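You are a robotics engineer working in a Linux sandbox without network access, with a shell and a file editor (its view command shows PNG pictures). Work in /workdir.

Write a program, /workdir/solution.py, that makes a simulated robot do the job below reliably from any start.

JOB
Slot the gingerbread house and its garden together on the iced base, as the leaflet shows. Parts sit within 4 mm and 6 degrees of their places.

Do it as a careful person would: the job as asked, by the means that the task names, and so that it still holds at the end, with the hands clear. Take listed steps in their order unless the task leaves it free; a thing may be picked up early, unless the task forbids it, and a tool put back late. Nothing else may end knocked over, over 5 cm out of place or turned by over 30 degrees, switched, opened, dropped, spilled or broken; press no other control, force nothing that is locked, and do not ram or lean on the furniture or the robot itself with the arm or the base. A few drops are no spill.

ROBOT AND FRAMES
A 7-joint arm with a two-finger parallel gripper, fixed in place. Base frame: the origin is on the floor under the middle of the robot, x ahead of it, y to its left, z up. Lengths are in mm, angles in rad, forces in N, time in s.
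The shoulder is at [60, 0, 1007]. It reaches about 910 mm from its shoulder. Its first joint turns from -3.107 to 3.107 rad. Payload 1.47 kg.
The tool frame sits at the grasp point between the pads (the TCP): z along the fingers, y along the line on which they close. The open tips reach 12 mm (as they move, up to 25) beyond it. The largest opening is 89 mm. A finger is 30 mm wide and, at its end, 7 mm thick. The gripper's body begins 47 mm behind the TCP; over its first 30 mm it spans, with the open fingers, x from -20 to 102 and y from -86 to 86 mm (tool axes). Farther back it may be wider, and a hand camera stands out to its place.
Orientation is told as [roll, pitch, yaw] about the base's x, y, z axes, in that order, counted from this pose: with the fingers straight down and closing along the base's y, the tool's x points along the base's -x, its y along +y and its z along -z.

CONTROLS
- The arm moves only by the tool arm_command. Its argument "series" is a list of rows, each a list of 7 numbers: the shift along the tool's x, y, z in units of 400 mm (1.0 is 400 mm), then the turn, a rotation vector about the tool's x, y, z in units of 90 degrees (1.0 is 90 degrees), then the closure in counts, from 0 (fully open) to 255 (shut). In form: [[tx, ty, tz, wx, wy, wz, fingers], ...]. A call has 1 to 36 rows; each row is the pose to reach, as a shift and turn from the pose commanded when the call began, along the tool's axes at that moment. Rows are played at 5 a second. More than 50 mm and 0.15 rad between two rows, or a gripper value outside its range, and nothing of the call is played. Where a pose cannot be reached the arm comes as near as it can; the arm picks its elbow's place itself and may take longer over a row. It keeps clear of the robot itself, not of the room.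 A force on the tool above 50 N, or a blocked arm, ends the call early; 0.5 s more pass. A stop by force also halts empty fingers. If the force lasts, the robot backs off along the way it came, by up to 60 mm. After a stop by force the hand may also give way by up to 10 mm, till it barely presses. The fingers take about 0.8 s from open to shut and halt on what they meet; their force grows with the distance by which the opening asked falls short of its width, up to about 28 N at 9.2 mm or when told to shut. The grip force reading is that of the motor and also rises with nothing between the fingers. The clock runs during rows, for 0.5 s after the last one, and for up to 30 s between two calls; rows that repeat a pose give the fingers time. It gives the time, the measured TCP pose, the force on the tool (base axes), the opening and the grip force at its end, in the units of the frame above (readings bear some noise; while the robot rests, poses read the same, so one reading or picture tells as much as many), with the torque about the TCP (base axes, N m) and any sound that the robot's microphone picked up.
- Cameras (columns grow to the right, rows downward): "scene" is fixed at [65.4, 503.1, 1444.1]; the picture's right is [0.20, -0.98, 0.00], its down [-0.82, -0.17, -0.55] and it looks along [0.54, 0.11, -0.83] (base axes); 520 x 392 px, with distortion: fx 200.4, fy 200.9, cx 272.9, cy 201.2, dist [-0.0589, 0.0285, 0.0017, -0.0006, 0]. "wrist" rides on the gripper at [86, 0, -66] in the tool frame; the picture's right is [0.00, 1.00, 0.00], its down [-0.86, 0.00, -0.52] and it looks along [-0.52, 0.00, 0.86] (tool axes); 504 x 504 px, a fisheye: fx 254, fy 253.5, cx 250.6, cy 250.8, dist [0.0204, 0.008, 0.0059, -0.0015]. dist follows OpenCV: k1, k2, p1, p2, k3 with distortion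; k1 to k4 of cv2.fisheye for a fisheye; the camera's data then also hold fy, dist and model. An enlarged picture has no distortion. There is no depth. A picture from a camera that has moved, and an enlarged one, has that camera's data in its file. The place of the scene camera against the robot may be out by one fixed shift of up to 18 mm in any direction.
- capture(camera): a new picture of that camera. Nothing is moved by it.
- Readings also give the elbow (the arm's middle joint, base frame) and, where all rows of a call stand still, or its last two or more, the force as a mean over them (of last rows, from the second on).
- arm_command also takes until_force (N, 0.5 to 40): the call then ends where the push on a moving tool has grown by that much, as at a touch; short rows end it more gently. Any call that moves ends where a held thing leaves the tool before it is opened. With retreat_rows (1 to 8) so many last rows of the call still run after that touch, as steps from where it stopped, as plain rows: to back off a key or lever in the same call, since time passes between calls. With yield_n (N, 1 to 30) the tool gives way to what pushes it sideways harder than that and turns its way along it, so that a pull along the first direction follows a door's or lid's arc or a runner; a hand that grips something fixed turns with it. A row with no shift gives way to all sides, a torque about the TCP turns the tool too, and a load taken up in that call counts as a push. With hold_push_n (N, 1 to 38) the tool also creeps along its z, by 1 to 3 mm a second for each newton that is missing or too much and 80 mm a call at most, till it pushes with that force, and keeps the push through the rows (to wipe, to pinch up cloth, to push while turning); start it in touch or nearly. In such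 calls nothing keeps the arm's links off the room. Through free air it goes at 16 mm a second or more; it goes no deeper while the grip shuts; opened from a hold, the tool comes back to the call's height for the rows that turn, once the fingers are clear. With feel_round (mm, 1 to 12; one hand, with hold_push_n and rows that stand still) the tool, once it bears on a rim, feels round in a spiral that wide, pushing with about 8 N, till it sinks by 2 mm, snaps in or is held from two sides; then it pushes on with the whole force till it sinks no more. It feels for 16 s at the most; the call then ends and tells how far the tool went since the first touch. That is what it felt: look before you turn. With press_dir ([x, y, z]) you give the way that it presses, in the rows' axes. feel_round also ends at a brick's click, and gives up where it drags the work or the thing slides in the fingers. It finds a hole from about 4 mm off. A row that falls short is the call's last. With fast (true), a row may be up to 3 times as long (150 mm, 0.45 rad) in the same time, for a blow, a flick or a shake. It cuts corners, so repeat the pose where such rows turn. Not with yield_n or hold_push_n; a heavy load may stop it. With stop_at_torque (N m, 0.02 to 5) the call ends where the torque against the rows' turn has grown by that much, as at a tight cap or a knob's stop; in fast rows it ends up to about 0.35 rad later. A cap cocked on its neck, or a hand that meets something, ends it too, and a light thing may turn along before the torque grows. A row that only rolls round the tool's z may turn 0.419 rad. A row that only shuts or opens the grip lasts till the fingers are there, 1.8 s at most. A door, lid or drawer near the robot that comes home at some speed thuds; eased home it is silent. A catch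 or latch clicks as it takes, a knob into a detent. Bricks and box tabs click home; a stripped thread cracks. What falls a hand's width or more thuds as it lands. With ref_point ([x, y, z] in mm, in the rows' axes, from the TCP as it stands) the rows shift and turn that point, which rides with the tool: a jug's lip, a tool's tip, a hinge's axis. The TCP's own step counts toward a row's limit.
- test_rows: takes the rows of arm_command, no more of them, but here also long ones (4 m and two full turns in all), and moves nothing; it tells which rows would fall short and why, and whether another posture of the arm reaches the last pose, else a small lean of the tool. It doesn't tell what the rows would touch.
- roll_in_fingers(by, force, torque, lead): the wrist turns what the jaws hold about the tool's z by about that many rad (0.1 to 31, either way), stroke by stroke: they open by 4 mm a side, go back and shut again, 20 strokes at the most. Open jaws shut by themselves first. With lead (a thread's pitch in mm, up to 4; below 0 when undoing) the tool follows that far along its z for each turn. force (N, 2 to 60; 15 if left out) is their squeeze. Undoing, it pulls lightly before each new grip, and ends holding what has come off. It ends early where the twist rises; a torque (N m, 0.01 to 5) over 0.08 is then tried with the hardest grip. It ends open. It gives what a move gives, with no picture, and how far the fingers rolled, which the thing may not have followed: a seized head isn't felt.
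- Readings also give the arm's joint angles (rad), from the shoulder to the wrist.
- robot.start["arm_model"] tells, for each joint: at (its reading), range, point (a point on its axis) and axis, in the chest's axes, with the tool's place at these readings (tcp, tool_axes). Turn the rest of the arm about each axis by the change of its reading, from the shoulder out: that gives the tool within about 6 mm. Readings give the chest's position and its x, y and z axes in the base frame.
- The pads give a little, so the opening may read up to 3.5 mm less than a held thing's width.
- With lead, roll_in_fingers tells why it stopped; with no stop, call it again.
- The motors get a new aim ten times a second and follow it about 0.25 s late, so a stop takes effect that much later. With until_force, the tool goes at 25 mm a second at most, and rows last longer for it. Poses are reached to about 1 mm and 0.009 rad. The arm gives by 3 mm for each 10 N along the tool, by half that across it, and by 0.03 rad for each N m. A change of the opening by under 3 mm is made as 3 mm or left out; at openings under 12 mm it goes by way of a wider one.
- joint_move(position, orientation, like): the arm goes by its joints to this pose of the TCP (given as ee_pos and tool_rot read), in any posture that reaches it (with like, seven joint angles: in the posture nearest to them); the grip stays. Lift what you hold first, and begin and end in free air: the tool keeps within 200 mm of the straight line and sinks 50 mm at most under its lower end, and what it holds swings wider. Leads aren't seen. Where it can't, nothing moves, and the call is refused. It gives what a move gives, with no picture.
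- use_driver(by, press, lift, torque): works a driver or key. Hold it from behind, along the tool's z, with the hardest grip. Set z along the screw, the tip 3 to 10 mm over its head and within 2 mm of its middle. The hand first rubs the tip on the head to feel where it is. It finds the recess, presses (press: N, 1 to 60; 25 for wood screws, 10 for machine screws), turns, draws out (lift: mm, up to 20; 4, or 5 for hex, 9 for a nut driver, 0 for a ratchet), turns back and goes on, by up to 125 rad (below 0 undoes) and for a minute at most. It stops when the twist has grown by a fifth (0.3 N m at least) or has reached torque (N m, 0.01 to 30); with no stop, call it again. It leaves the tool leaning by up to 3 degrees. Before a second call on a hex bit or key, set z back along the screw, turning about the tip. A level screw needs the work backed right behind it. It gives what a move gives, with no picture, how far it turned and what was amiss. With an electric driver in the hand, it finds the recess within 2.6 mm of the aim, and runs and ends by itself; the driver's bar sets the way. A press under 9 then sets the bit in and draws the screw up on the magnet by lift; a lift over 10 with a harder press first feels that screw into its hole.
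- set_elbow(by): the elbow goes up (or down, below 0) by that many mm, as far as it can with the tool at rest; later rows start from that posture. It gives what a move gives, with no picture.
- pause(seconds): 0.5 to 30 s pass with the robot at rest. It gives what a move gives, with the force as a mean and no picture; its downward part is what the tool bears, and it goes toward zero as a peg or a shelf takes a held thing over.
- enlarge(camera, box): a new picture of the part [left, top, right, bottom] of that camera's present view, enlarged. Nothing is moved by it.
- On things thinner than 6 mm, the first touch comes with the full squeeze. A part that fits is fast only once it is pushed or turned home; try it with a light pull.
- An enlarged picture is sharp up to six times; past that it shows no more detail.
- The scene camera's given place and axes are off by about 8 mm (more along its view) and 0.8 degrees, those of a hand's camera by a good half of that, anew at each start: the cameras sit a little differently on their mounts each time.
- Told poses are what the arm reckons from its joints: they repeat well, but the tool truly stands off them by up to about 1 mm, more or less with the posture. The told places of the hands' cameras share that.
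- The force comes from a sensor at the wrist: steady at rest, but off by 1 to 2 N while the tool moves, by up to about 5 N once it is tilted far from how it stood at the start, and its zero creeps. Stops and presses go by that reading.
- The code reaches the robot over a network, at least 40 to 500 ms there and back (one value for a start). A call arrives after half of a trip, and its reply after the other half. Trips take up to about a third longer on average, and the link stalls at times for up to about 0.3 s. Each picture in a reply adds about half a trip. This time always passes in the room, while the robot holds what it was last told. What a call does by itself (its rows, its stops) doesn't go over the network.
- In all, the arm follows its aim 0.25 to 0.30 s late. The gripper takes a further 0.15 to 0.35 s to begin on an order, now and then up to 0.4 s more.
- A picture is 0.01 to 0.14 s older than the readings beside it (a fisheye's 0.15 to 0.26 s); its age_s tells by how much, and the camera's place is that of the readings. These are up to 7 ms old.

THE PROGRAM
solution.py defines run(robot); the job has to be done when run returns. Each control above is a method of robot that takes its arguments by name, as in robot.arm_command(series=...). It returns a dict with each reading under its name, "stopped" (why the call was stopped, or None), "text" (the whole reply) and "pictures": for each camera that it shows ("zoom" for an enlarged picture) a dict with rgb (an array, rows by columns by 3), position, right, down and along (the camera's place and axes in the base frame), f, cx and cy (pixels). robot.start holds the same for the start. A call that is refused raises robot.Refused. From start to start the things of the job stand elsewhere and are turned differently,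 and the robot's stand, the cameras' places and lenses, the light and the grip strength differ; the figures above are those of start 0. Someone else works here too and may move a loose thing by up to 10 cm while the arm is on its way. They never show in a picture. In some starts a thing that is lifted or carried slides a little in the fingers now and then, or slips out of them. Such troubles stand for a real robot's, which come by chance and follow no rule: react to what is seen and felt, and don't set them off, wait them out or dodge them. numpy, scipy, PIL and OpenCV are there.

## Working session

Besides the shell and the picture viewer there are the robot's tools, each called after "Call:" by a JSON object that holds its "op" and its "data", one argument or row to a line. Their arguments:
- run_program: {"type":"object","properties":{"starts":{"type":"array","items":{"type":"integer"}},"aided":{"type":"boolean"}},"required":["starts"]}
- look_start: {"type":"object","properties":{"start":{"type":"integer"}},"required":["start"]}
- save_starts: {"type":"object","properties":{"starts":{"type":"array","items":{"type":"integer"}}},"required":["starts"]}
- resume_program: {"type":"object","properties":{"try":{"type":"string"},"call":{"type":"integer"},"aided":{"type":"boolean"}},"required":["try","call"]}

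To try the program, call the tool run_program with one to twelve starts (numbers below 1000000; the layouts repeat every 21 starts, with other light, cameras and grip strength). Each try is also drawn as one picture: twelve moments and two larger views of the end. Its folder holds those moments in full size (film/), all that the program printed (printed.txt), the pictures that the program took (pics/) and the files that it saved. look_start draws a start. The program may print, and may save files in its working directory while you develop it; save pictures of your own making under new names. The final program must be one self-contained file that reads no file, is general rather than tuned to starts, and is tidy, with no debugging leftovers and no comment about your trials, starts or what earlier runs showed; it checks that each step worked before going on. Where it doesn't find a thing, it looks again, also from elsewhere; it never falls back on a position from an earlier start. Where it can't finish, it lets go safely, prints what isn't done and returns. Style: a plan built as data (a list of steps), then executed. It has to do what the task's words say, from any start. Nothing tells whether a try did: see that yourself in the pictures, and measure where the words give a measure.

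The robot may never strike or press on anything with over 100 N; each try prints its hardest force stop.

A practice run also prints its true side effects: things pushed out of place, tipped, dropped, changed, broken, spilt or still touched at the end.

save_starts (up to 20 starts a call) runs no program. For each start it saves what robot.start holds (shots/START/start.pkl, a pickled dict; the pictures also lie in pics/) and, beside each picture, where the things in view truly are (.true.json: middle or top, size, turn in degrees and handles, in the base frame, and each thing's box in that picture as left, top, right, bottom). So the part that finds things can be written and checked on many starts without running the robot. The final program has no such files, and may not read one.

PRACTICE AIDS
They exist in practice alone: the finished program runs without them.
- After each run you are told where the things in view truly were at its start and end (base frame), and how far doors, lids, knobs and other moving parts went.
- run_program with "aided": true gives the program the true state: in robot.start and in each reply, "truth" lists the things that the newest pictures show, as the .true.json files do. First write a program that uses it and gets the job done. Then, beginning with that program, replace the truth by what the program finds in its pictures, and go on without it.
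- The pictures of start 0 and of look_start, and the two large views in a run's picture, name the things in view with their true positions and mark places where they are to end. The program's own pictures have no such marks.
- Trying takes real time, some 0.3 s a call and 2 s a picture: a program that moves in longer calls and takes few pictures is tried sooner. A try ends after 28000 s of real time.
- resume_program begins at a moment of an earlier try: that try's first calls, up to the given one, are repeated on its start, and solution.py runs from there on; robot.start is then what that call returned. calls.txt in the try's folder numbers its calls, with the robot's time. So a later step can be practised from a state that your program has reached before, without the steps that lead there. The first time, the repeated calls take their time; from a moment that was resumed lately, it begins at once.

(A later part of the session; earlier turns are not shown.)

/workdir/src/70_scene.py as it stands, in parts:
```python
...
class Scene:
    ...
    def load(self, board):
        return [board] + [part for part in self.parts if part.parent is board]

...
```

```bash
cd /workdir && cat src/70_scene.py
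```

```text
# ---------------------------------------------------------------------------------------------
# Looking, and getting about
# ---------------------------------------------------------------------------------------------

class Eyes:
    """Takes the pictures."""

    def __init__(self, robot, arm):
        self.robot, self.arm, self.wide = robot, arm, robot.start["pictures"]
        self.told_mount = inverse(arm.pose) @ told_pose(self.wide["wrist"])
        self.cameras = {"wrist": Camera(self.told_mount), "scene": Camera(np.eye(4))}
        for name, camera in self.cameras.items():
            camera.gains = grey_gains(self.wide[name]["rgb"])

    def view(self, name, picture):
        carrier = Frame(self.arm.pose if name == "wrist" else told_pose(picture))
        shape = hand(round(self.arm.opening))[name == "scene"]
        return View(picture, self.cameras[name], carrier, Body("hand", shape, self.arm.pose))

    def look(self, name, points=None):
        """A view from that camera, enlarged round the points where they are in sight."""
        wide = self.view(name, self.wide[name])
        places = np.zeros((0, 2)) if points is None else wide.project(points)
        places = places[wide.shows(places, 0)]
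        if len(places):
            size = int(np.clip(np.ptp(places, axis=0).max(), 84, 300))
            corner = np.clip((places.min(0) + places.max(0) - size) / 2, 0, (wide.width - size, wide.height - size))
            left, top = corner.astype(int).tolist()
            picture = self.robot.enlarge(camera=name, box=[left, top, left + size, top + size])["pictures"]["zoom"]
        else:
            picture = self.robot.capture(camera=name)["pictures"][name]
        if name == "wrist":
            self.arm.sighted(told_pose(picture) @ inverse(self.told_mount))
        return self.view(name, picture)


def around(body, margin):
    """The corners of a box round the body."""
    return carry(body.pose, list(product(*zip(body.shape.low - margin, body.shape.high + margin))))


def side_in_sight(part, lenses, bodies):
    """How much of a part's side can be seen from each of the lenses' places."""
    points = carry(part.pose, part.shape.points[::len(part.shape.points) // 24 + 1])
    sights = unit(lenses[:, None] - points)
    rays = points[:, None] + sights[:, :, None] * np.arange(5, 125, 5)[:, None]
    size = part.shape.high - part.shape.low
    seen = np.abs(sights @ part.pose[:3, :2]) @ unit(size[1::-1])
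    for body in bodies:
        if body is not part and body.shape.distance(carry(inverse(body.pose), points), 90).min() < 90:
            seen *= body.shape.distance(carry(inverse(body.pose), rays), 1).min(-1) > 0
    return seen.mean(1)


class Mover:
    """Takes the hand, and what it holds, from place to place without touching anything."""

    ROOM = 16.0
    LENS = np.array([86.0, 0.0, -66.0])
    UNSEEN = (Body("loose things", TABLE, shift(z=TABLE_HEIGHT + 52)),)

    def __init__(self, arm, bodies):
        self.arm, self.kinematics, self.bodies = arm, arm.kinematics, bodies

    def room(self, poses, cap=ROOM, also=()):
        arm, poses = self.arm, np.reshape(poses, (-1, 4, 4))
        others = [body for body in self.bodies if not body.rides_on(arm.tool)] + list(also)
        moving = [(hand(round(arm.opening))[1], np.eye(4))]
        moving += [(body.shape, inverse(arm.pose) @ body.pose) for body in self.bodies if body.rides_on(arm.tool)]
        return np.min([clearance(shape, poses @ T, others, cap) for shape, T in moving], 0)

    def passable(self, poses, room):
        steps = np.array(steps_through(poses, 12, 0.08))
        return self.kinematics.strain(steps).max() < np.inf and self.room(steps, room + 0.1).min() >= room

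    def ways_out(self, T):
        """Poses in free air to which a straight move leads from the pose, with their distances."""
        room = min(6, self.room(T)[0]) - 1
        for lift, pull in product((0, 35, 70, 110, 160, 230), (0, 60, 140)):
            way = shift(*(lift * Z - pull * self.kinematics.outward(T[:3, 3]))) @ T
            if self.kinematics.strain(way) < np.inf and self.room(way, also=self.UNSEEN)[0] >= self.ROOM:
                if lift + pull == 0 or self.kinematics.stretch(T) > 640 or self.passable([T, way], room):
                    yield lift + 1.5 * pull, way

    def route(self, goal):
        arm = self.arm
        (posture,), (awkward,) = self.kinematics.postures(goal)
        if awkward == np.inf:
            raise Trouble("a pose is out of reach")
        windings, (distance, angle) = arm.windings(goal, posture), apart(arm.pose, goal)
        if distance < 130 and angle < 0.5 and not windings:
            if self.passable([arm.pose, goal], min(6, *self.room([arm.pose, goal])) - 1.5):
                return [goal]
        pairs = product(self.ways_out(arm.pose), self.ways_out(goal))
        for (_, out), (_, back) in sorted(pairs, key=lambda pair: pair[0][0] + pair[1][0]):
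            sweep = arm.sweep(out, back, windings)
            if self.passable(sweep, self.ROOM - 1):
                return sweep + [goal]
        raise Trouble("no way is free")

    def travel(self, goal):
        for _ in range(2):
            if self.kinematics.swivel(self.arm.joints) > 0.35:
                self.arm.raise_elbow()
            if self.arm.follow(self.route(goal)):
                return
            if self.arm.stopped:
                break
        raise Trouble("the arm didn't get through")

    def vantages(self, point, distances, part=None):
        """Goes to one pose after another from which the hand camera sees the point, each from a new side.

        With a part, it prefers poses that show the part's side.
        """
        outward, used = bearing(self.kinematics.outward(point)), []
        leans = [(0, 0), (40, 0), (55, 0)] + [(25, towards) for towards in range(0, 360, 60)]
        turns = np.array([tool_turn(outward + yaw * DEG, lean * DEG, outward + towards * DEG)
                          for yaw in range(-140, 141, 35) for lean, towards in leans])
        sights = unit([(-0.18, 0, 1)] + ([(-0.3, -0.8, 1), (-0.3, 0.8, 1)] if part else []))

        def angles(A, B):
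            return np.arccos(np.clip((np.einsum("kij,ij->k", A[:, :3, :3], B[:3, :3]) - 1) / 2, -1, 1))

        for distance in distances:
            poses = np.concatenate([shift(*point) @ turns @ shift(*-self.LENS - distance * sight) for sight in sights])
            lenses = carry_many(poses, self.LENS[None])[:, 0]
            costs = self.kinematics.postures(poses)[1] + 0.5 * leaning(poses) + 0.3 * angles(poses, self.arm.pose)
            for T, lens in used:
                costs += 2 * ramp(-angles(poses, T), -1.6, 0) + 3 * ramp(unit(lenses - point) @ unit(lens - point), 0.8, 1)
            if part:
                costs -= 7 * side_in_sight(part, lenses, self.bodies)
            costs[self.room(poses, 30) < 30] = np.inf
            for k in np.argsort(costs)[:min(6, np.isfinite(costs).sum())]:
                try:
                    self.travel(poses[k])
                except Trouble:
                    continue
                used.append((poses[k], lenses[k]))
                yield
                break

    def overview(self, heading, lean):
        """Goes high up, to look over the table in that direction."""
        shoulder = self.kinematics.points[1] * (1, 1, 0)
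        T = shift(*shoulder) @ turn(Z, heading) @ shift(330 + 160 * lean, 0, TABLE_HEIGHT + 370) @ tool_turn(0, lean)
        if self.arm.pose[2, 3] < TABLE_HEIGHT + 340:
            with suppress(Trouble):
                return self.travel(T)
        if not self.arm.jump(T, self.kinematics.postures(T)[0][0]):
            self.travel(T)


# ---------------------------------------------------------------------------------------------
# Keeping track of where things are
# ---------------------------------------------------------------------------------------------

# Each board's shape, its marks while nothing has been taken from it, and those that last.
BOARDS = {"base": (BASE, BASE_MARKS, BASE_MARKS), "rack": (RACK, FULL_RACK_MARKS, RACK_MARKS),
          "tray": (TRAY, FULL_TRAY_MARKS, TRAY_MARKS)}
ON_TABLE = freedom((5, 5, 0.03), (0.03, 0.03, 1.5))
JUST_MEASURED = freedom((1.5, 1.5, 0.03), (0.03, 0.03, 0.4))
UNDER_HAND = freedom((5, 5, 1), (0.15, 0.15, 1.5))


class Scene:
    """Finds the things on the table and measures them."""

    def __init__(self, eyes, mover):
        self.eyes, self.mover, self.bodies = eyes, mover, mover.bodies
        self.table = Body("table", TABLE, shift(z=TABLE_HEIGHT))
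        self.boards = {name: Body(name, shape, np.eye(4)) for name, (shape, *_) in BOARDS.items()}
        self.base, self.leaflet = self.boards["base"], Body("leaflet", LEAFLET, np.eye(4))
        self.parts = [Part(step, step.stock, self.boards[step.board]) if step.board else Part(step, np.eye(4))
                      for step in PLAN]
        self.bodies.append(self.table)
        self.surveyed = False

    def load(self, board):
        return [board] + [part for part in self.parts if part.parent is board]

    def know(self, *bodies):
        self.bodies += [body for body in bodies if body not in self.bodies]

    def forget(self, body):
        self.bodies[:] = [other for other in self.bodies if other is not body]

    def fit(self, views, bodies, free, reach, priors=None):
        """A fit in which boards lie level on the table, and the fixed camera may be a little off."""
        level = {board: spot(*board.position[:2], self.table.position[2] - board.shape.low[2], bearing(board.pose[:, 0]))
                 for board in self.boards.values() if board in free}
        fixed = self.eyes.cameras["scene"]
        if any(view.camera is fixed for view in views):
            free = {fixed: freedom(1.5, 0.02)} | free
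        return Fit(views, bodies, free, self.bodies, reach, level | (priors or {}))

    def look_over(self, turns, lean=25):
        """Wide views of the table from high up, round the direction of the base."""
        heading, views = bearing(self.mover.kinematics.outward(self.base.position)), []
        for angle in turns:
            with suppress(Trouble):
                self.mover.overview(np.clip(heading + angle * DEG, -2, 2), lean * DEG)
            views.append(self.eyes.look("wrist"))
        return views

    def survey(self):
        """Finds the boards and the leaflet, and calibrates both cameras on them."""
        eyes, height = self.eyes, self.table.position[2]
        first = [eyes.view(name, picture) for name, picture in eyes.wide.items()]
        self.base.local = max((vote([view], BASE_MARKS, height) for view in first), key=lambda found: found[0])[1]
        views = self.look_over((0,), 50) + self.look_over((40, 0, -40))
        for board in self.boards.values():
            self.guess_board(board, views)
            self.know(*self.load(board))
        self.leaflet.local = vote(views, LEAFLET_MARKS, height, 100, 6)[1]
        if clearance(LEAFLET, self.leaflet.pose, self.boards.values(), 5)[0] > -5:
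            self.know(self.leaflet)
        for board in self.boards.values():
            self.find_board(board, self.calibrate if board is self.base else self.measure_board)
        self.calibrate_fixed_camera()
        self.surveyed = True
        return views

    def guess_board(self, board, views):
        _, at_first, lasting = BOARDS[board.name]
        pattern, near = (lasting, board.pose) if self.surveyed else (at_first, None)
        board.local = vote(views, pattern, self.table.position[2], near=near)[1] @ shift(z=BOARD)

    def find_board(self, board, measure):
        """Measures a board where it should be; if it isn't there, looks for it, farther round each time."""
        last = board.local
        for turns in ((), (0, 40, -40), (80, 20, -20, -80), (120, 60, -60, -120)):
            if turns:
                self.guess_board(board, self.look_over(turns))
            if measure(board):
                return
            board.local = last
        raise Trouble(f"the {board.name} isn't to be seen")

    def calibrate(self, base):
        """Measures the base from several sides, and with it the hand camera's mount and colour cast."""
        camera, views, fit = self.eyes.cameras["wrist"], [], None
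        for _ in self.mover.vantages(base.position, (320, 220, 220, 220)):
            views.append(self.eyes.look("wrist", around(base, 10)))
            if len(views) == 1:
                self.balance(views[0])
                if self.fit(views, [base], {base: freedom(10, (0.5, 0.5, 3))}, 14).support(base)[1] < 0.5:
                    return False
        if len(views) > 2:
            fit = self.fit(views, [base], {base: freedom(10, (0.05, 0.05, 3)), camera: freedom(5, 0.6)}, 10,
                           {camera: self.eyes.told_mount})
            self.table.local = shift(z=base.position[2] + BASE.low[2])
        return fit is not None and fit.support(base)[1] > 0.6

    def balance(self, view):
        """Sets a camera's gains so that the icing on the base is white."""
        cells = np.array(list(product(range(-120, 121, 4), range(-100, 101, 4), [0])))
        places = view.project(carry(self.base.pose, cells))
        columns, rows = places[view.shows(places)].astype(int).T
        if len(rows) > 200:
            view.camera.gains = grey_gains(view.picture["rgb"][rows, columns])
            view.balance()

    def calibrate_fixed_camera(self):
        camera = self.eyes.cameras["scene"]
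        views = [self.eyes.look("scene", around(board, 25)) for board in self.boards.values()]
        self.balance(views[0])
        for view in views:
            view.balance()
        seen, guessed = vote(views[:1], BASE_MARKS, self.table.position[2])
        offset = self.base.position - guessed[:3, 3] - BOARD * Z
        if seen > 0.5 and np.linalg.norm(offset) < 50:
            camera.local = shift(*(offset @ views[0].pose[:3, :3]))
        bodies = [body for board in self.boards.values() for body in self.load(board)]
        self.fit(views, bodies, {camera: freedom(15, 1)}, 14, {camera: np.eye(4)})

    def measure_board(self, board):
        """Measures a board and what stands on it from above. Tells whether it is there."""
        for _ in self.mover.vantages(carry(board.pose, board.shape.centre), (320, 260)):
            view = self.eyes.look("wrist", around(board, 20))
            fit = self.fit([view], self.load(board), {board: freedom((10, 10, 1.5), (0.15, 0.15, 3))}, 16)
            found, shares = np.array([fit.support(body) for body in self.load(board)]).T
            if (found[0] > 80 and shares[0] > 0.65) or found.sum() > 0.5 * (found / (shares + 1e-9)).sum() + 20:
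                return True
        return False

    def measure(self, part, closely):
        """Measures a part where it should be, or from afar its board. Tells whether it is there."""
        board = part.parent
        view = self.eyes.look("wrist", around(part, 90 if board and not closely else 30))
        if not board:
            part.put(part.pose, Frame(shift(*part.middle)))
            fit = self.fit([view], [part], {part.parent: ON_TABLE}, 6 if closely else 10)
        elif closely:
            fit = self.fit([view], self.load(board), {part: part.kind.play, board: JUST_MEASURED}, 3.5)
        else:
            fit = self.fit([view], self.load(board), {board: ON_TABLE}, 10)
        found = fit.finds(part) or (board and not closely and fit.finds(board))
        if not found:
            fit.undo()
        part.put(part.pose, board)
        return found

    def measure_held(self, part, place, least_slip=None):
        """Measures how the part lies in the fingers, and the board under it. Tells whether the board is there.

        The hand camera judges heights poorly. So the part is taken to sit as deep in the fingers as it
        did, unless both cameras together show that it has slid by more than least_slip.
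        """
        board, goal, hold = place.parent, Body("", part.shape, place.goal()), part.parent
        near = [body for body in self.load(board)[1:] if np.linalg.norm(body.position - goal.position) < 110]
        view = self.eyes.look("wrist", np.r_[around(part, 8), around(goal, 20)])

        def fitted(views, slid, reach):
            free = {board: UNDER_HAND, hold: hold.play(slid)} | {body: freedom(0.5, 0.3) for body in near}
            fit = self.fit(views, [board, part] + near, free, reach, {hold: hold.likeliest()})
            found = any(fit.finds(body) for body in [board] + near)
            fit.undo(near if found else free)
            return fit, found

        if least_slip:
            fit, _ = fitted([view, self.eyes.look("scene", around(goal, 70))], True, 8)
            slip = between(fit.before[hold], hold.local)
            if not fit.finds(part) or max(abs(slip[2]), 140 * abs(slip[4])) < least_slip:
                hold.local = fit.before[hold]
        fit, found = fitted([view], False, 5)
        if part.kind is CANES:
            self.count_stripes(view, part, fit.before[hold])
        hold.measured |= found
        return found

    def count_stripes(self, view, cane, before):
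        """Finds the tilt of a held cane. Its stripes look alike, so the fit starts from several."""
        hold, results = cane.parent, []
        start = before @ shift(y=between(before, hold.local)[1])
        for angle in (0, 3, -3, 6, -6):
            hold.local = start @ turn(Y, angle * DEG)
            fit = self.fit([view], [cane], {hold: freedom((1.5, 0.05, 0.02), (0.15, 3, 0.15))}, 2.5, {hold: start})
            results.append((fit.support(cane)[0] * (1 - 0.01 * abs(angle)), hold.local))
        hold.local = max(results, key=lambda result: result[0])[1]

    def examine(self, part, from_here=False):
        """Measures a part from two sides. Tells whether it is about where it should be."""
        points, board = around(part, 25), part.parent
        views = [self.eyes.look("wrist", points)] if from_here else []
        for _ in self.mover.vantages(points.mean(0), [200] * (2 - len(views)), part):
            views.append(self.eyes.look("wrist", points))
        free = {part: part.kind.misfit if board else freedom(3, 5)}
        if board:
            free |= {board: ON_TABLE} | {view.carrier: freedom(0.5, 0.12) for view in views}
        fit = self.fit(views, self.load(board) if board else [part], free, 6)
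        if not fit.finds(part):
            fit.undo()
            return False
        if not board:
            self.lay_level(part)
        if part.kind is SNOWMEN:
            self.find_nose(part, views)
        return True

    def relief(self):
        """The height of the table, or of a board, in each cell of the map."""
        height = self.table.position[2]
        return np.max([np.where(board.shape.distance(carry(inverse(board.pose), plane(height + 4))) < 0,
                                board.position[2], height) for board in self.boards.values()], 0)

    def lay_level(self, part):
        """Takes a part that is seen all but at rest on the table or on a board to lie just so."""
        ups = [part.pose[:3, :3] @ rest[2, :3] for rest in part.kind.rests]
        up, middle = max(ups, key=lambda up: up[2]), part.middle
        if up[2] > np.cos(4 * DEG):
            T = stood(part.shape, turn(np.cross(up, Z), 1) @ pose(part.pose[:3, :3]))
            ground = [self.table] + list(self.boards.values())
            for floor in [body.position[2] for body in ground]:
                there = shift(*middle[:2], floor) @ T
                if abs(carry(there, part.shape.centre)[2] - middle[2]) < 3:
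                    if abs(clearance(part.shape, there, ground, 1)[0]) < 0.5:
                        return part.put(there)

    def find(self, part, views=()):
        """Finds a part that isn't where it should be."""
        self.forget(part)
        tried = []
        for point in self.hunches(part, views):
            if sum(np.linalg.norm(point - other) < 30 for other in tried) < 2:
                tried.append(point)
                if self.identify(part, point):
                    return
        raise Trouble(f"the {part.name} isn't to be seen")

    def hunches(self, part, views):
        """Where to look for a part: wherever something stands out, and on the boards.

        With no views to start from, the part was seen before, and the search spreads from there.
        """
        height, last = self.table.position[2] + 28, None if views else part.middle[:2]
        if not views:
            yield np.r_[last, height]
        for turns in ((0, 40, -40), (20, -20, -65, 65), (0, 45, 90, -45, -90)):
            points = list(self.oddities(views or self.look_over(turns), height)[:4])
            points += [np.r_[carry(board.pose, board.shape.centre)[:2], height] for board in self.boards.values()]
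            yield from points if last is None else sorted(points, key=lambda point: np.linalg.norm(point[:2] - last))
            views = ()

    def oddities(self, views, height):
        """Points within reach where the views show something unknown on the table, the plainest first."""
        known, cells = [body for body in self.bodies if body is not self.table], plane(height)
        busy, seen = sum(corners_and_curves(view, view.cover(known + [view.hand], 4) | view.cover(
            [body for body in known if body is self.leaflet], 20), height) for view in views)
        reach = np.linalg.norm((cells - self.mover.kinematics.points[1])[..., :2], axis=-1)
        score = busy / (seen + 1) * (reach > 250) * (reach < 950)
        for body in known:
            if body.parent is None:
                margin = 28 if body is self.leaflet else 8
                score *= body.shape.distance(carry(inverse(body.pose), cells - 18 * Z), 30) > margin
        peaks = (score == maximum_filter(score, 19)) & (score > 0.03)
        return cells[peaks][np.argsort(-score[peaks])]

    def identify(self, part, point):
        """Looks from several sides whether the part is near the point, and measures how it lies.

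        Where something like it shows, but not how it lies, it looks again, at that thing's side.
        """
        views = []
        for count in (3, 2, 2):
            box, vantages = point + np.c_[rectangle(230, 230), np.zeros(4)], self.mover.vantages(
                point, [240] * count, part if views else None)
            views = views[-2:] + [self.eyes.look("wrist", box) for _ in vantages]
            likely, fits = self.recognise(part, point, views) if len(views) > 1 else (False, False)
            if fits:
                self.know(part)
                if part.kind is SNOWMEN:
                    self.find_nose(part, views)
                if self.examine(part):
                    return True
                self.forget(part)
            if not (likely or fits):
                return False
            point = part.middle
        return False

    def recognise(self, part, point, views):
        """Tells whether the views show something like the part, and whether its outline fits; if so, puts it there."""
        known = [body for body in self.bodies if body is not self.table]
        ghost, middle = Body(part.name, part.shape, np.eye(4)), shift(*part.shape.centre)

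        def tried(T):
            ghost.put(T, Frame(T @ middle))
            fit = Fit(views, [ghost], {ghost.parent: freedom(4, 6)}, self.bodies + [ghost], 4)
            found, share = fit.support(ghost)
            gap = clearance(part.shape, ghost.pose, self.bodies, 10)[0]
            adrift = max(ramp(gap, 2.5, 8), ramp(-gap, 2, 4))
            found *= all(np.mean(body.shape.distance(carry(inverse(body.pose) @ ghost.pose, part.shape.points)) < 1) < 0.6
                         for body in known if isinstance(body, Part))
            return found * share ** 2 * (1 - 0.8 * adrift), found > 30 and share > 0.55, ghost.pose

        def best(results):
            return max(results, key=lambda result: result[0])

        sheets = [Sheet(view, part.shape, point, known) for view in views]
        poses = np.array(likely_poses(sheets, part.kind, point, self.relief()) + [part.pose])
        agreement = sum(sheet.agreement(poses) for sheet in sheets)
        first = best(map(tried, poses))
        alike = first[2] @ part.kind.lookalikes
        alike = alike[np.argsort(-sum(sheet.agreement(alike) for sheet in sheets))[:24]]
        _, fits, T = best([first, *map(tried, alike)])
        likely = agreement.max() > 0.3
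        if fits or likely:
            part.put(T if fits else poses[agreement.argmax()])
        return likely, fits

    def find_nose(self, snowman, views):
        """Turns the snowman about his axis to where the views show his nose. Tells whether they do."""
        angles, nose = np.arange(0, 360, 1.5) * DEG, np.array([(0, -y, 38) for y in (12.2, 13.2, 14.2)])
        points = carry_many(snowman.pose @ np.array([turn(Z, angle) for angle in angles]), nose)
        score = np.zeros(len(angles))
        for view in views:
            depth, _ = view.trace(points[:, 1], [Body("", Shape(*SNOWMAN.solids[:-1]), snowman.pose)])
            clear = depth > np.linalg.norm(points[:, 1] - view.pose[:3, 3], axis=1)
            score += clear * likeness(ORANGE, view.sample(view.project(points))).mean(1)
        score = gaussian_filter1d(score, 2.5, mode="wrap")
        if score.max() > 0.25:
            snowman.local = snowman.local @ turn(Z, angles[score.argmax()])
        return score.max() > 0.25
```

```bash
cd /workdir && cat src/75_insert.py src/80_build.py; cat dev/hooks.py
```

```text
# ---------------------------------------------------------------------------------------------
# Setting a part in by sight and touch
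# ---------------------------------------------------------------------------------------------

class Guess:
    """The odds of where an opening truly is, counted from where it is seen to be."""

    CELL = 0.1
    GRID = np.stack(np.meshgrid(*[np.arange(-50, 51) * CELL] * 2, indexing="ij"), -1)

    def __init__(self, window, across, doubt):
        """The sight is surer across the pads than along them."""
        self.window = window
        distance = np.hypot(self.GRID @ across / 0.7, self.GRID @ (across[1], -across[0]) / 1.1) / doubt
        self.odds = (1 + distance ** 2 / 4) ** -3

    def best(self):
        chance = uniform_filter(self.odds, 2 * np.round(self.window / self.CELL) + 1, mode="constant")
        chance = gaussian_filter(chance, 0.3 / self.CELL, mode="constant")
        return self.GRID[np.unravel_index(chance.argmax(), chance.shape)]

    def rule_out(self, offset, widening, far_end, push):
        """Takes in that the part met something at the offset.

        far_end holds the log odds that its +x end did, and push is the sideways force on it.
        """
        miss = offset - self.GRID
        along, across = np.moveaxis(expit((self.window + widening - np.abs(miss)) / 0.15), -1, 0)
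        self.odds *= 0.05 + 0.5 * (1 - across) + across * (1 - along) * expit(far_end * np.sign(miss[..., 0]))
        self.odds *= expit(-2 * ramp(np.linalg.norm(push), 0.6, 1.6) * (miss @ unit(push)))
        self.odds /= self.odds.sum()


class Insertion:
    """Brings the held part over a place, lines it up by sight and lowers it by touch.

    Levels are heights over the place. The last rim that the part has to pass is sharp, so there it
    goes down step by step: at rest the wrist feels a touch too light to turn the part in the fingers.
    """

    TOUCH, PRESS, STEP, SEATED, TRIES = 1.3, 3.0, 1.2, 4.0, 20

    def __init__(self, scene, part):
        self.scene, self.arm, self.part, self.hold = scene, scene.mover.arm, part, part.parent
        self.place, self.doubt = self.hold.place, 1 if self.hold.origin.parent else 1.5
        self.rim = DEPTH if self.place.entry > 2 * DEPTH else self.place.entry

    def over(self, level, offset=(0, 0), kick=0):
        """The tool's pose that has the part at that level and offset."""
        swing = shift(z=45) @ turn(Y, -kick * DEG) @ shift(z=-45)
        return self.place.goal(offset, level) @ swing @ inverse(self.part.pose) @ self.arm.pose

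    def error(self):
        return between(self.place.pose, self.part.pose @ inverse(self.place.stance))

    def level(self):
        return self.error()[2]

    def look(self, wary=False):
        if not self.arm.holds:
            raise Trouble(f"the {self.part.name} slipped out")
        if self.place.parent and not self.scene.measure_held(self.part, self.place, wary * 6 / self.doubt):
            raise Trouble(f"the {self.place.parent.name} isn't where it was")

    def line_up(self, level, offset):
        for _ in range(3):
            if np.linalg.norm(self.error()[3:]) > 0.3 * DEG:
                self.arm.settle(self.over(level, offset), self.place.pose[:3, 2])

    def lower(self, level, offset, step, kick=0):
        way = [self.over(self.level() - 1, offset, kick), self.over(level, offset, kick)]
        return self.arm.follow(way, step=step, until_force=self.PRESS)

    def load(self, rest):
        """The force and the torque on the tool since it read so, in the place's axes."""
        return (self.arm.wrench - rest) @ self.place.pose[:3, :3]

    def probe(self, offset):
        """Lowers the part at the offset till it meets something. Returns the load then."""
        arm, rest = self.arm, self.arm.wrench
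        if self.level() > self.rim + 9:
            if self.level() > self.place.entry > self.rim:
                self.line_up(self.place.entry + 5, offset)
            if not self.lower(self.rim + 5, offset, 1.8):
                return self.load(rest)
            self.look()
        self.line_up(self.rim + 4.5, offset)
        rest = arm.wrench
        for level in self.rim + self.STEP * np.arange(2, -4, -1):
            if not arm.send([self.over(level, offset)] * 3) or self.load(rest)[0, 2] > self.TOUCH:
                return self.load(rest)
        self.lower(-2.5, offset, 0.9, self.part.kind.kick)
        return self.load(rest)

    def far_end(self, force, torque):
        """The log odds that the foot of the part was met at its +x end, and not at the other."""
        points, goal = carry(self.place.stance, self.part.shape.points), self.place.pose
        half = points[points[:, 2] < 1, 0].max() * (self.rim == DEPTH)
        x, _, z = carry(inverse(goal), self.arm.pose[:3, 3]) - self.error()[:3]
        spot_x = x + (-z * force[0] - torque[1]) / max(force[2], self.TOUCH)
        return np.clip(2 * half * spot_x / 30 ** 2, -2.5, 2.5)

    def first_guess(self):
        return Guess(self.place.window, unit(self.hold.pose[:3, 1] @ self.place.pose[:3, :2]), self.doubt)

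    def run(self):
        arm, hold, entry = self.arm, self.hold, self.place.entry
        self.scene.mover.travel(self.over(entry + 18))
        self.look(wary=True)
        if apart(arm.pose, self.over(entry + 14))[0] > 6:
            arm.follow([self.over(entry + 16)], step=4)
        guess = self.first_guess()
        for attempt in range(self.TRIES):
            offset = guess.best()
            force, torque = self.probe(offset)
            level = self.level()
            met = entry if level > entry - 4 else self.rim
            early = level - met
            if arm.holds and (self.place.parent is None or (level < self.SEATED and early < 2)):
                return
            if 2 <= early < 8 and np.hypot(*force[:2]) < 0.7:
                hold.local = hold.local @ shift(z=-early / (hold.pose[:3, 2] @ self.place.pose[:3, 2]))
                guess = self.first_guess()
            else:
                guess.rule_out(self.error()[:2], 1.2 * (met > self.rim), self.far_end(force, torque), force[:2])
            arm.follow([self.over(max(self.level(), self.rim) + 4.5, offset)], step=2)
            self.look(wary=attempt % 2)
        raise Trouble(f"the {self.part.name} won't go in")


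# ---------------------------------------------------------------------------------------------
# Doing the steps
# ---------------------------------------------------------------------------------------------

class Builder:
    """Carries out the plan.

    The arm goes on for about the overrun before a drop is felt.
    """

    ROUNDS, OVERRUN, TOLERANCE = 10, 70.0, np.array([4, 6 * DEG])

    def __init__(self, robot):
        self.arm = Arm(robot)
        self.kinematics = self.arm.kinematics
        self.mover = Mover(self.arm, [])
        self.scene = Scene(Eyes(robot, self.arm), self.mover)
        self.planner, self.base = Planner(self.scene), self.scene.base

    def prepare(self):
        self.arm.fingers(gap_for(THICK))
        views = self.scene.survey()
        for part in self.scene.parts:
            if part.step.board is None:
                with suppress(Trouble):
                    self.scene.find(part, views)
        with suppress(Trouble):
            self.draw_rack_near()

    def draw_rack_near(self):
        """Pulls the rack round a little by one of its parts, if its far parts are hard to reach."""
        rack, kinematics = self.scene.boards["rack"], self.kinematics
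        load = self.scene.load(rack)
        others = [body for body in self.scene.bodies if body not in load and body is not self.scene.table]
        far = [part for part in load[1:] if part.kind in (WALLS, GABLES)]
        middle = shift(*RACK.centre)

        def moved(x, y, degrees):
            return rack.pose @ middle @ spot(x, y, 0, degrees * DEG) @ inverse(middle)

        def effort(x, y, degrees):
            total = 3 * any((x, y, degrees)) + np.hypot(x, y) / 30 + abs(degrees) / 15
            for part in far:
                grips, widths, costs = grips_of(part.kind)
                usual = (grips[:, 2, 2] < -0.7) & (widths == THICK)
                poses = moved(x, y, degrees) @ part.local @ grips[usual]
                total += np.min(costs[usual] + 2 * leaning(poses) + 2 * kinematics.strain(shift(z=25) @ poses))
            return total

        shifts = [(0, 0)] + [tuple(point) for radius in (20, 38) for point in circle(radius, 0, 0, 7, np.pi, 2 * np.pi)]
        moves = sorted(((*point, degrees) for point in shifts for degrees in range(-21, 22, 7)),
                       key=lambda move: effort(*move))
        for move in moves[:moves.index((0, 0, 0))]:
            way = steps_through([rack.pose, moved(*move)], 8, 0.05)
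            if clearance(RACK, way, others, 7).min() >= min(6, clearance(RACK, rack.pose, others, 7)[0] - 1):
                return self.drag(rack, way[-1])

    def drag(self, board, goal):
        """Slides a board over the table by a part that stands in it."""
        for handle in [part for part in self.scene.load(board)[1:] if part.kind is FENCES]:
            transfer = self.planner.best(handle, [Place(handle.pose, board, 0)])
            if transfer:
                grip = self.grasp(handle, transfer).grip
                way = steps_through([board.pose, goal], 2, 0.01)
                self.arm.follow([T @ handle.local @ grip for T in way], step=3, swing=0.02, until_force=25)
                board.local = self.arm.pose @ inverse(handle.local @ grip)
                self.let_go(transfer.width)
                return self.scene.find_board(board, self.scene.measure_board)

    def grasp(self, part, transfer):
        """Looks at the part on the way to it, and closes the fingers on it. Returns the transfer as gripped."""
        arm = self.arm
        arm.fingers(gap_for(transfer.width))
        for back, closely in ((2.5 * STANDOFF, False), (STANDOFF, True)):
            T = part.pose @ transfer.grip @ shift(z=-back)
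            if self.kinematics.postures(T)[1][0] == np.inf or self.mover.room(T)[0] < 3:
                T = part.pose @ transfer.grip @ shift(z=-STANDOFF)
            self.mover.travel(T)
            if not self.scene.measure(part, closely):
                raise Trouble(f"the {part.name} isn't where it was")
        T = part.pose @ transfer.grip
        if not arm.follow([T @ shift(z=4 - STANDOFF), T], step=4.5, until_force=4.5) and apart(arm.pose, T)[0] > 2.5:
            self.let_go(transfer.width)
            raise Trouble(f"the fingers met something at the {part.name}")
        lean = np.arctan2(*part.pose[2, 1:3])
        if part.parent and transfer.width < 10 and DEG < abs(lean) < 12 * DEG:
            part.local = part.local @ shift(z=5) @ turn(X, -lean) @ shift(z=-5)
            arm.follow([part.pose @ transfer.grip], step=3, swing=0.04, until_force=4.5)
        off = between(part.pose @ transfer.grip, arm.pose) * (1, 0, 1, 0, 1, 0)
        arm.fingers(transfer.width - part.kind.squeeze)
        if not (arm.holds and -3.6 < arm.opening - transfer.width < 2.5):
            self.let_go(transfer.width)
            raise Trouble(f"the fingers missed the {part.name}")
        return transfer._replace(grip=transfer.grip @ twist(off))

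    def let_go(self, width):
        self.arm.fingers(gap_for(width))
        self.arm.follow([self.arm.aim @ shift(z=-STANDOFF)], step=10)

    def is_covered(self, part):
        others = [other for other in self.scene.parts if other is not part and other in self.scene.bodies]
        return part.parent is self.base and clearance(part.shape, shift(z=20) @ part.pose, others, 1)[0] < -2

    def way_up(self):
        """The move that frees a loose part once it is held: straight up, or aslant from under something."""
        def rubbing(way):
            poses = [shift(*way * distance) @ self.arm.aim for distance in range(4, 37, 4)]
            return ramp(-self.mover.room(poses, 2), -1, 2).sum() - way[2] + self.kinematics.strain(poses[-1]) / 10

        return 30 * min([Z] + [unit((x, y, z)) for z in (6, 2, 0.8, 0.2) for x, y in circle(1, count=8)], key=rubbing)

    def pick(self, part):
        """Takes the part up."""
        arm, depth = self.arm, part.step.entry if part.parent is self.base else STOCK_DEPTH
        if self.is_covered(part):
            raise Trouble(f"something rests on the {part.name}")
        transfer = self.grasp(part, self.planner.next_transfer(part))
        origin = Place(part.pose, part.parent, depth)
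        Hold(arm.tool, part, transfer, origin)
        if not arm.follow([shift(*((depth + 9) * Z if origin.parent else self.way_up())) @ arm.aim], step=4):
            raise Trouble(f"the {part.name} didn't come up")

    def sits(self, part):
        """Tells whether the part is in its place. At first it has to be well within the tolerance."""
        there = part in self.scene.bodies and not part.rides_on(self.arm.tool)
        return there and np.max(part.error(self.base) / self.TOLERANCE) < (0.75 if part.puts < 3 else 0.95)

    def put(self, part):
        """Sets the held part where it is to go, lets go and looks at it."""
        hold = part.parent
        Insertion(self.scene, part).run()
        reached, part.puts = part.pose, part.puts + 1
        part.put(hold.place.goal(), self.base)
        if not self.sits(part):
            part.put(reached)
        self.let_go(hold.width)
        if not self.scene.examine(part, from_here=True):
            raise Trouble(f"the {part.name} isn't where it was put")
        if part.parent and not self.sits(part):
            self.scene.examine(part)

    def recover(self, part):
        """Finds out how things stand after a trouble."""
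        arm, scene = self.arm, self.scene
        if part.rides_on(arm.tool):
            hold = part.parent
            if arm.holds:
                return scene.find_board(self.base, scene.measure_board)
            part.put(part.pose)
            scene.forget(part)
            back, on = ((place.goal() - part.pose)[:3, 3] * (1, 1, 0) for place in (hold.origin, hold.place))
            if min(np.linalg.norm(back), np.linalg.norm(on)) < 15:
                place = hold.place if np.linalg.norm(on) < 15 else hold.origin
                part.put(place.goal(), place.parent)
                scene.know(part)
            else:
                part.put(shift(*unit(back) * min(np.linalg.norm(back), self.OVERRUN)) @ part.pose)
            self.let_go(hold.width)
        if part in scene.bodies and part.parent:
            scene.find_board(part.parent, scene.measure_board)
            if scene.examine(part):
                return
        scene.forget(part)

    def achieve(self, part):
        """Works on one step till its part sits in its place."""
        for _ in range(self.ROUNDS):
            try:
                if part not in self.scene.bodies:
                    self.scene.find(part)
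                if not self.sits(part):
                    if not part.rides_on(self.arm.tool):
                        self.pick(part)
                    self.put(part)
                if self.sits(part):
                    return part.put(part.pose, self.base)
            except Trouble:
                with suppress(Trouble):
                    self.recover(part)
        raise Trouble(f"the {part.name} can't be put in its place")

    def inspect(self, part):
        """Looks at a finished step once more, and mends it if it no longer holds."""
        if not self.is_covered(part):
            if not (self.scene.examine(part) and self.sits(part)) and not self.scene.examine(part):
                self.scene.forget(part)
            self.achieve(part)

    def build(self):
        self.prepare()
        for stage in (self.achieve, self.inspect):
            for part in self.scene.parts:
                stage(part)

    def withdraw(self):
        """Sets down what the hand may still hold, and takes the hand clear."""
        arm, scene = self.arm, self.scene
        for part in [part for part in scene.parts if part.rides_on(arm.tool)]:
            hold = part.parent
            with suppress(Trouble):
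                self.mover.travel(shift(z=hold.origin.entry + 15) @ hold.origin.pose @ inverse(part.pose) @ arm.pose)
            arm.follow([shift(z=scene.table.position[2] - arm.pose[2, 3]) @ arm.aim], step=4, until_force=3)
            part.put(part.pose)
            self.let_go(hold.width)
        with suppress(Trouble):
            self.mover.overview(np.clip(bearing(self.kinematics.outward(self.base.position)), -2, 2), 0)


def run(robot):
    builder = Builder(robot)
    try:
        builder.build()
    except (Trouble, robot.Refused) as trouble:
        print(f"Stopped: {trouble}.")
    left = [part.name for part in builder.scene.parts if not builder.sits(part)]
    with suppress(robot.Refused):
        builder.withdraw()
    print(f"Not in place: {', '.join(left)}." if left else "The house and its garden are built.")


# ---- development hooks ----
import pickle, traceback, time as _time
np.set_printoptions(precision=2, suppress=True, linewidth=200)
DEV = dict(n=0, t=0.0, truth={}, log=open('dev.log', 'w'))
def LOG(*a):
    print('%6.1f' % DEV['t'], *a, file=DEV['log'], flush=True)
def dg(s): return np.r_[s[:3], s[3:] / DEG]
def _draw(view, outlines):
    im = np.ascontiguousarray(view.picture['rgb'][..., ::-1]).copy()
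    for o in outlines:
        if o.view is not view: continue
        u = view.project(carry(o.body.pose, o.points)); m = o.matched()
        for p, g in zip(u, m):
            cv2.circle(im, tuple(np.clip(np.round(p * 4), -9999, 9999).astype(int).tolist()), 4, (255, 255, 0) if g > .3 else (255, 0, 255), -1, cv2.LINE_AA, 2)
    return cv2.resize(im, (504, 504 * im.shape[0] // im.shape[1]))
_fit = Fit.__init__
def _fit2(self, views, bodies, free, scenery, reach, priors=None):
    before = {f: f.local for f in free}; t0 = _time.process_time()
    DEV['n'] += 1
    _fit(self, views, bodies, free, scenery, reach, priors)
    ims = [_draw(v, self.outlines) for v in views[:4]]; h = max(i.shape[0] for i in ims)
    cv2.imwrite('fit%03d.jpg' % DEV['n'], np.hstack([np.pad(i, ((0, h - i.shape[0]), (0, 0), (0, 0))) for i in ims]), [1, 88])
    sup = ' '.join('%s %d/%.2f' % (b.name.replace(' ', '_'), *self.support(b)) for b in bodies if self.support(b)[0] > 0 or b in free or b.parent in free and type(b.parent) is Hold)
    LOG('  fit%03d' % DEV['n'], '%.1fs' % (_time.process_time() - t0), sup[:230])
    for f in list(free)[:3]:
        LOG('       ', getattr(f, 'name', type(f).__name__), dg(between(before[f], f.local)), ('IH %s sd %s' % (dg(between(f.first, f.local)), dg(self.spread(f)))) if type(f) is Hold else '')
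Fit.__init__ = _fit2
_vote = vote
def vote(views, pattern, *a, **k):
    s, T = _vote(views, pattern, *a, **k); LOG('  vote', len(views), len(pattern), '%.2f' % s, T[:2, 3], '%.0f' % (bearing(T[:, 0]) / DEG)); return s, T
_take = Arm.take
def _take2(self, reply, aim=None):
    DEV['t'] = reply['t']; DEV['reply'] = reply; _take(self, reply, aim)
    if self.stopped: LOG('  STOP', str(self.stopped)[:70], reply['ft_force'], 'w', self.opening)
    elif aim is not None and apart(aim, self.pose)[0] > 3: LOG('  SHORT', dg(between(aim, self.pose)), self.joints, reply['text'][-150:].replace('\n', ' '))
Arm.take = _take2
_choose = choose_transfer
def choose_transfer(k, part, *a):
    t0 = _time.process_time(); tr = _choose(k, part, *a)
    LOG('  grip', None if tr is None else (tr.grip[:3, 3].round(), tr.grip[:3, 0].round(1), 'lean %.0f %.0f cost %.1f' % (lean_of(part.pose @ tr.grip) / DEG, lean_of(tr.place.goal() @ tr.grip) / DEG, tr.cost), 'w', tr.width, 'to', carry(inverse(DEV['B'].base.pose), tr.place.position).round()), '%.1fs' % (_time.process_time() - t0)); return tr
def _wrap(cls, name, after=None):
    f = getattr(cls, name)
    def g(self, *a, **k):
        r = f(self, *a, **k); after(self, a, k, r); return r
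    setattr(cls, name, g)
def _held(arm):
    B = DEV['B']
    for p in B.scene.parts:
        if p.rides_on(arm.tool):
            return min((dg(between(B.base.pose @ p.step.place @ y, p.pose)) for y in p.kind.symmetries), key=lambda s: abs(s[3:]).max())
_wrap(Arm, 'follow', lambda s, a, k, r: k.get('until_force') and LOG('  guarded', r, _held(s), DEV['reply']['ft_force']))
_wrap(Arm, 'settle', lambda s, a, k, r: LOG('  settle', _held(s)))
_wrap(Arm, 'fingers', lambda s, a, k, r: s.holds and LOG('  closed', s.opening, 'F', DEV['reply']['grip_force'], 'joints', s.joints))
_wrap(Scene, 'measure_held', lambda s, a, k, r: LOG('  held', _held(s.mover.arm), 'IH', dg(between(a[0].parent.first, a[0].parent.local)).round(1), 'w', s.mover.arm.opening, _truth(a[0])))
_wrap(Scene, 'examine', lambda s, a, k, r: LOG('  examined', r, min((dg(between(s.base.pose @ a[0].step.place @ y, a[0].pose)) for y in a[0].kind.symmetries), key=lambda s: abs(s[3:]).max()).round(1), _truth(a[0])))
_wrap(Scene, 'oddities', lambda s, a, k, r: LOG('  oddities', np.round(r[:6]).tolist()))
_wrap(Scene, 'recognise', lambda s, a, k, r: LOG('  RECOGNISE', r, a[1].round(), a[0].middle.round(1), a[0].pose[2, :3], _truth(a[0])))
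_wrap(Builder, 'way_up', lambda s, a, k, r: LOG('  way_up', r))
_wrap(Scene, 'find_nose', lambda s, a, k, r: LOG('  nose', r, a[0].position, a[0].pose[:3, 2], '%.1f' % (bearing(a[0].pose[:, 0]) / DEG)))
_wrap(Builder, 'drag', lambda s, a, k, r: LOG('  dragged, off goal', dg(between(a[1], a[0].pose))))
_wrap(Insertion, 'probe', lambda s, a, k, r: LOG('  PROBE', a[0], 'at', dg(s.error()), 'F', r[0], 'end %.1f' % s.far_end(*r)))
_route = Mover.route
def _route2(self, goal):
    t0 = _time.process_time(); r = _route(self, goal)
    if len(r) > 1: LOG('  route', (r[0][:3, 3] - self.arm.pose[:3, 3]).round(), (r[-2][:3, 3] - goal[:3, 3]).round(), '%.1fs' % (_time.process_time() - t0))
    return r
Mover.route = _route2
_move = Builder.achieve
def _move2(self, part, *a):
    if self.sits(part): return _move(self, part, *a)
    LOG('MOVE', part.name); r = _move(self, part, *a)
    LOG('DONE', part.name, min((dg(between(self.base.pose @ part.step.place @ y, part.pose)) for y in part.kind.symmetries), key=lambda s: abs(s[3:]).max())); return r
Builder.achieve = _move2
_trouble = Trouble.__init__
def _trouble2(self, *a):
    LOG('TROUBLE', *a); _trouble(self, *a)
Trouble.__init__ = _trouble2
_init = Builder.__init__
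def _init2(self, robot): DEV['B'] = self; _init(self, robot)
Builder.__init__ = _init2
_run = run
def run(robot):
    try: _run(robot)
    except Exception as e:
        LOG(traceback.format_exc()); print('EXC', repr(e))
_elbow = Arm.raise_elbow
def _elbow2(self):
    q, t = self.joints, DEV['t']; _elbow(self); LOG('  elbow', q, self.joints, '%.1fs' % (DEV['t'] - t))
Arm.raise_elbow = _elbow2
_wrap(Arm, 'jump', lambda s, a, k, r: LOG('  jump', r, s.joints))
def pack(v): return dict(pic=v.picture, cam='wrist' if v.camera is DEV['B'].scene.eyes.cameras['wrist'] else 'scene', carrier=v.carrier.local, hand=v.hand.local, w=round(DEV['B'].arm.opening))
DEV['looks'] = []
def _look_after(s, a, k, v):
    B = DEV['B']
    DEV['looks'].append(dict(cam=a[0], carrier=v.carrier.local, hand=v.hand.local, w=round(s.arm.opening), t=DEV['t'], fit=DEV['n'] + 1, camlocal=v.camera.local, gains=v.camera.gains,
                             bodies=[(b.name, b.pose, getattr(b.parent, 'name', None if b.parent is None else 'held')) for b in B.scene.bodies]))
    pickle.dump(DEV['looks'], open('looks.pkl', 'wb'))
_wrap(Eyes, 'look', _look_after)

def _truth(p):
    """the true middle in the part's believed frame, and true yaw and tilt"""
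    c = carry(p.pose, p.shape.centre); key = p.name.split()[-1]
    ts = [x for x in DEV['truth'] if key in x['name'] and np.linalg.norm(np.array(x['centre']) - c) < 30]
    if not ts: return ''
    x = min(ts, key=lambda x: np.linalg.norm(np.array(x['centre']) - c))
    return 'TRUE %s yaw %.1f tilt %s' % (carry(inverse(p.pose), x['centre']).round(1) - p.shape.centre.round(1), (x['yaw'] - bearing(p.pose[:, 0]) / DEG + 90) % 180 - 90, x['tilt'])
class _Spy:
    def __init__(s, r): s.r = r
    def note(s, x): DEV['truth'] = x.get('truth', []) + [t for t in DEV['truth'] if DEV.get('tt') == DEV['t']]; DEV['tt'] = DEV['t']; return x
    def capture(s, **k): return s.note(s.r.capture(**k))
    def enlarge(s, **k): return s.note(s.r.enlarge(**k))
_wrap(Eyes, '__init__', lambda s, a, k, r: setattr(s, 'robot', _Spy(s.robot)))
_wrap(Scene, 'measure', lambda s, a, k, r: LOG('  measured', r, _truth(a[0])))

# ---- resuming ----
DEV['calls'] = 0; DEV['states'] = []
class _Robot:
    def __init__(s, r):
        s._r, s.start, s.Refused = r, dict(r.start), r.Refused
        if 'STATE' in globals():
            s.start.update(STATE['start']); DEV['calls'] = STATE['call']
            s.start['pictures'] = {k: s.capture(camera=k)['pictures'][k] for k in ('scene', 'wrist')}
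    def __getattr__(s, name):
        f = getattr(s._r, name)
        def g(**k):
            DEV['calls'] += 1; r = f(**k)
            if 'sound' in r['text'].lower() or 'hear' in r['text'].lower(): LOG('  SOUND', [l for l in r['text'].split('\n') if 'sound' in l.lower() or 'hear' in l.lower()])
            return r
        return g
_run2 = run
def run(robot): _run2(_Robot(robot))
def _dump(B):
    s = B.arm.robot.start
    DEV['states'].append(dict(t=DEV['t'], call=DEV['calls'], start={k: s[k] for k in ('arm_model', 'chest axes', 'chest position')},
        cams={k: (c.local, c.gains) for k, c in B.scene.eyes.cameras.items()},
        bodies=[(b.name, b.pose, getattr(b.parent, 'name', None)) for b in B.scene.bodies]))
    pickle.dump(DEV['states'], open('states.pkl', 'wb'))
_move3 = Builder.achieve
def _move4(self, part, *a):
    if not self.sits(part): _dump(self)
    return _move3(self, part, *a)
Builder.achieve = _move4
def _restore(self):
    sc = self.scene; named = {b.name: b for b in sc.parts + list(sc.boards.values()) + [sc.table, sc.leaflet]}
    for k, (T, g) in STATE['cams'].items(): sc.eyes.cameras[k].local, sc.eyes.cameras[k].gains = T, g
    for n, T, p in STATE['bodies']: named[n].put(T)
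    for n, T, p in STATE['bodies']:
        named[n].put(T, named.get(p)); sc.know(named[n])
if 'STATE' in globals(): Builder.prepare = _restore

def _build_on(self):
    self.prepare(); P = self.scene.parts; failed = []
    for k, p in enumerate(P):
        if k in (6, 7, 8) and any(j in failed for j in (0, 1, 3, 4, 6, 7)[:k - 2]) or k in (11, 12) and k - 2 in failed or k in (3, 4) and failed and min(failed) < 2: continue
        try: self.achieve(p)
        except Trouble as e:
            LOG('FAILED', p.name); print('FAILED', p.name); failed.append(k)
            if p.rides_on(self.arm.tool): self.withdraw()
    LOG('INSPECT')
    for p in P:
        if self.sits(p): self.inspect(p)
Builder.build = _build_on
Builder.ROUNDS = 7

class _TimeUp(BaseException): pass
DEV['limit'] = 2300
_take3 = Arm.take
def _take4(self, reply, aim=None):
    _take3(self, reply, aim)
    if DEV['t'] > DEV['limit'] + (STATE['t'] if 'STATE' in globals() and 't' in STATE else 0): raise _TimeUp()
Arm.take = _take4
_run3 = run
def run(robot):
    try: _run3(robot)
    except _TimeUp: LOG('TIME UP'); print('TIME UP')
```

```bash
cd /workdir && ls runs | tail -30; cat dev/log.sh dev/sec.sh; for s in 0 1 2 3 4 5 6 7; do echo "== $s"; grep -E "left the tool|FAILED|TIME UP|INSPECT" runs/032_start$s/dev.log | cut -c1-110; done
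```

```text
022_start4
023_start4
024_start0
025_start0
025_start8
026_start4
026_start8
027_start8
028_start8
029_start8
030_start8
031_start8
032_start0
032_start1
032_start2
032_start3
032_start4
032_start5
032_start6
032_start7
033_start0
033_start1
033_start3
033_start5
033_start6
033_start7
034_start0
034_start1
034_start5
034_start7
#!/bin/bash
# log.sh run [pattern] [width]
grep -v '^ *[0-9.]* \{8\}' /workdir/runs/$1/dev.log | grep -v 'grip None' | grep -E "${2:-MOVE|DONE|TROUBLE|STOP|SHORT|Error|examined|nose|dragged|line }" | cut -c1-${3:-150} | head -${4:-120}
#!/bin/bash
# sec.sh run "part regex" pattern width max : the log of the steps that match
awk -v p="$2" '/ MOVE /{on=($0 ~ p)} /INSPECT/{on=("INSPECT" ~ p)} on' /workdir/runs/$1/dev.log | grep -v '^ *[0-9.]* \{8\}' | grep -v 'grip None' | grep -E "${3:-.}" | sed -E 's/np.float64//; s/np\.//g; s/array//g; s/ +/ /g; s/stopped in row//; s/the force on the tool changed by as much as was ask/force/' | cut -c1-${4:-150} | head -${5:-80}
== 0
 478.7   STOP stopped in row 4: the held thing left the tool; the commanded pose is  [-0.1, -0.5, -0.4] w 22.1
 590.0   STOP stopped in row 7: the held thing left the tool; the commanded pose is  [-0.7, -0.1, 0.0] w 16.5
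 744.6   STOP stopped in row 7: the held thing left the tool; the commanded pose is  [-1.0, -0.6, -0.6] w 16.5
1924.1 FAILED left candy cane
2334.0 INSPECT
== 1
1226.8 INSPECT
== 2
 274.4   STOP stopped in row 5: the held thing left the tool; the commanded pose is  [-0.6, 0.6, 0.3] w 1.5
 486.7 FAILED right side wall
 759.9 FAILED snowman
1239.0 INSPECT
== 3
 582.1   STOP stopped in row 1: the held thing left the tool; the commanded pose is  [0.7, -0.1, -0.8] w 16.9
 868.8 FAILED left roof panel
1593.2 INSPECT
== 4
1217.1   STOP stopped in row 3: the held thing left the tool; the commanded pose is  [0.4, 0.3, 0.3] w 0.0
1635.0 FAILED right candy cane
1801.3   STOP stopped in row 16: the held thing left the tool; the commanded pose is [-0.7, -0.2, -0.2] w 2.0
1882.8 INSPECT
== 5
1898.0 INSPECT
== 6
 445.5   STOP stopped in row 6: the held thing left the tool; the commanded pose is  [-0.9, 1.3, 0.3] w 2.0
1453.7 INSPECT
== 7
1168.8 INSPECT
```

```bash
cd /workdir && python3 - <<'E'
import json,glob
for s in (0,3):
    f=sorted(glob.glob(f'shots/{s}/**/*scene*.true.json',recursive=True))[0]
    d=json.load(open(f))
    d=d if isinstance(d,list) else d.get('things',d)
    for x in d:
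        if any(k in x['name'] for k in ('cane','tray','snow','chim')): print({k:v for k,v in x.items() if k!='box'})
E
```

```text
{'name': 'candy cane', 'centre': [550.0, 196.0, 782.0], 'size': [28.0, 8.0, 66.0], 'yaw': -46.0, 'tilt': 2, 'foot_top_z': [748.0, 816.0]}
{'name': 'candy cane', 'centre': [592.0, 153.0, 782.0], 'size': [28.0, 8.0, 66.0], 'yaw': -46.0, 'tilt': 2, 'foot_top_z': [748.0, 816.0]}
{'name': 'candy cane', 'centre': [575.0, 185.0, 782.0], 'size': [28.0, 8.0, 66.0], 'yaw': -43.0, 'tilt': 2, 'foot_top_z': [748.0, 816.0]}
{'name': 'candy cane', 'centre': [619.0, 144.0, 782.0], 'size': [28.0, 8.0, 66.0], 'yaw': -43.0, 'tilt': 2, 'foot_top_z': [748.0, 816.0]}
```

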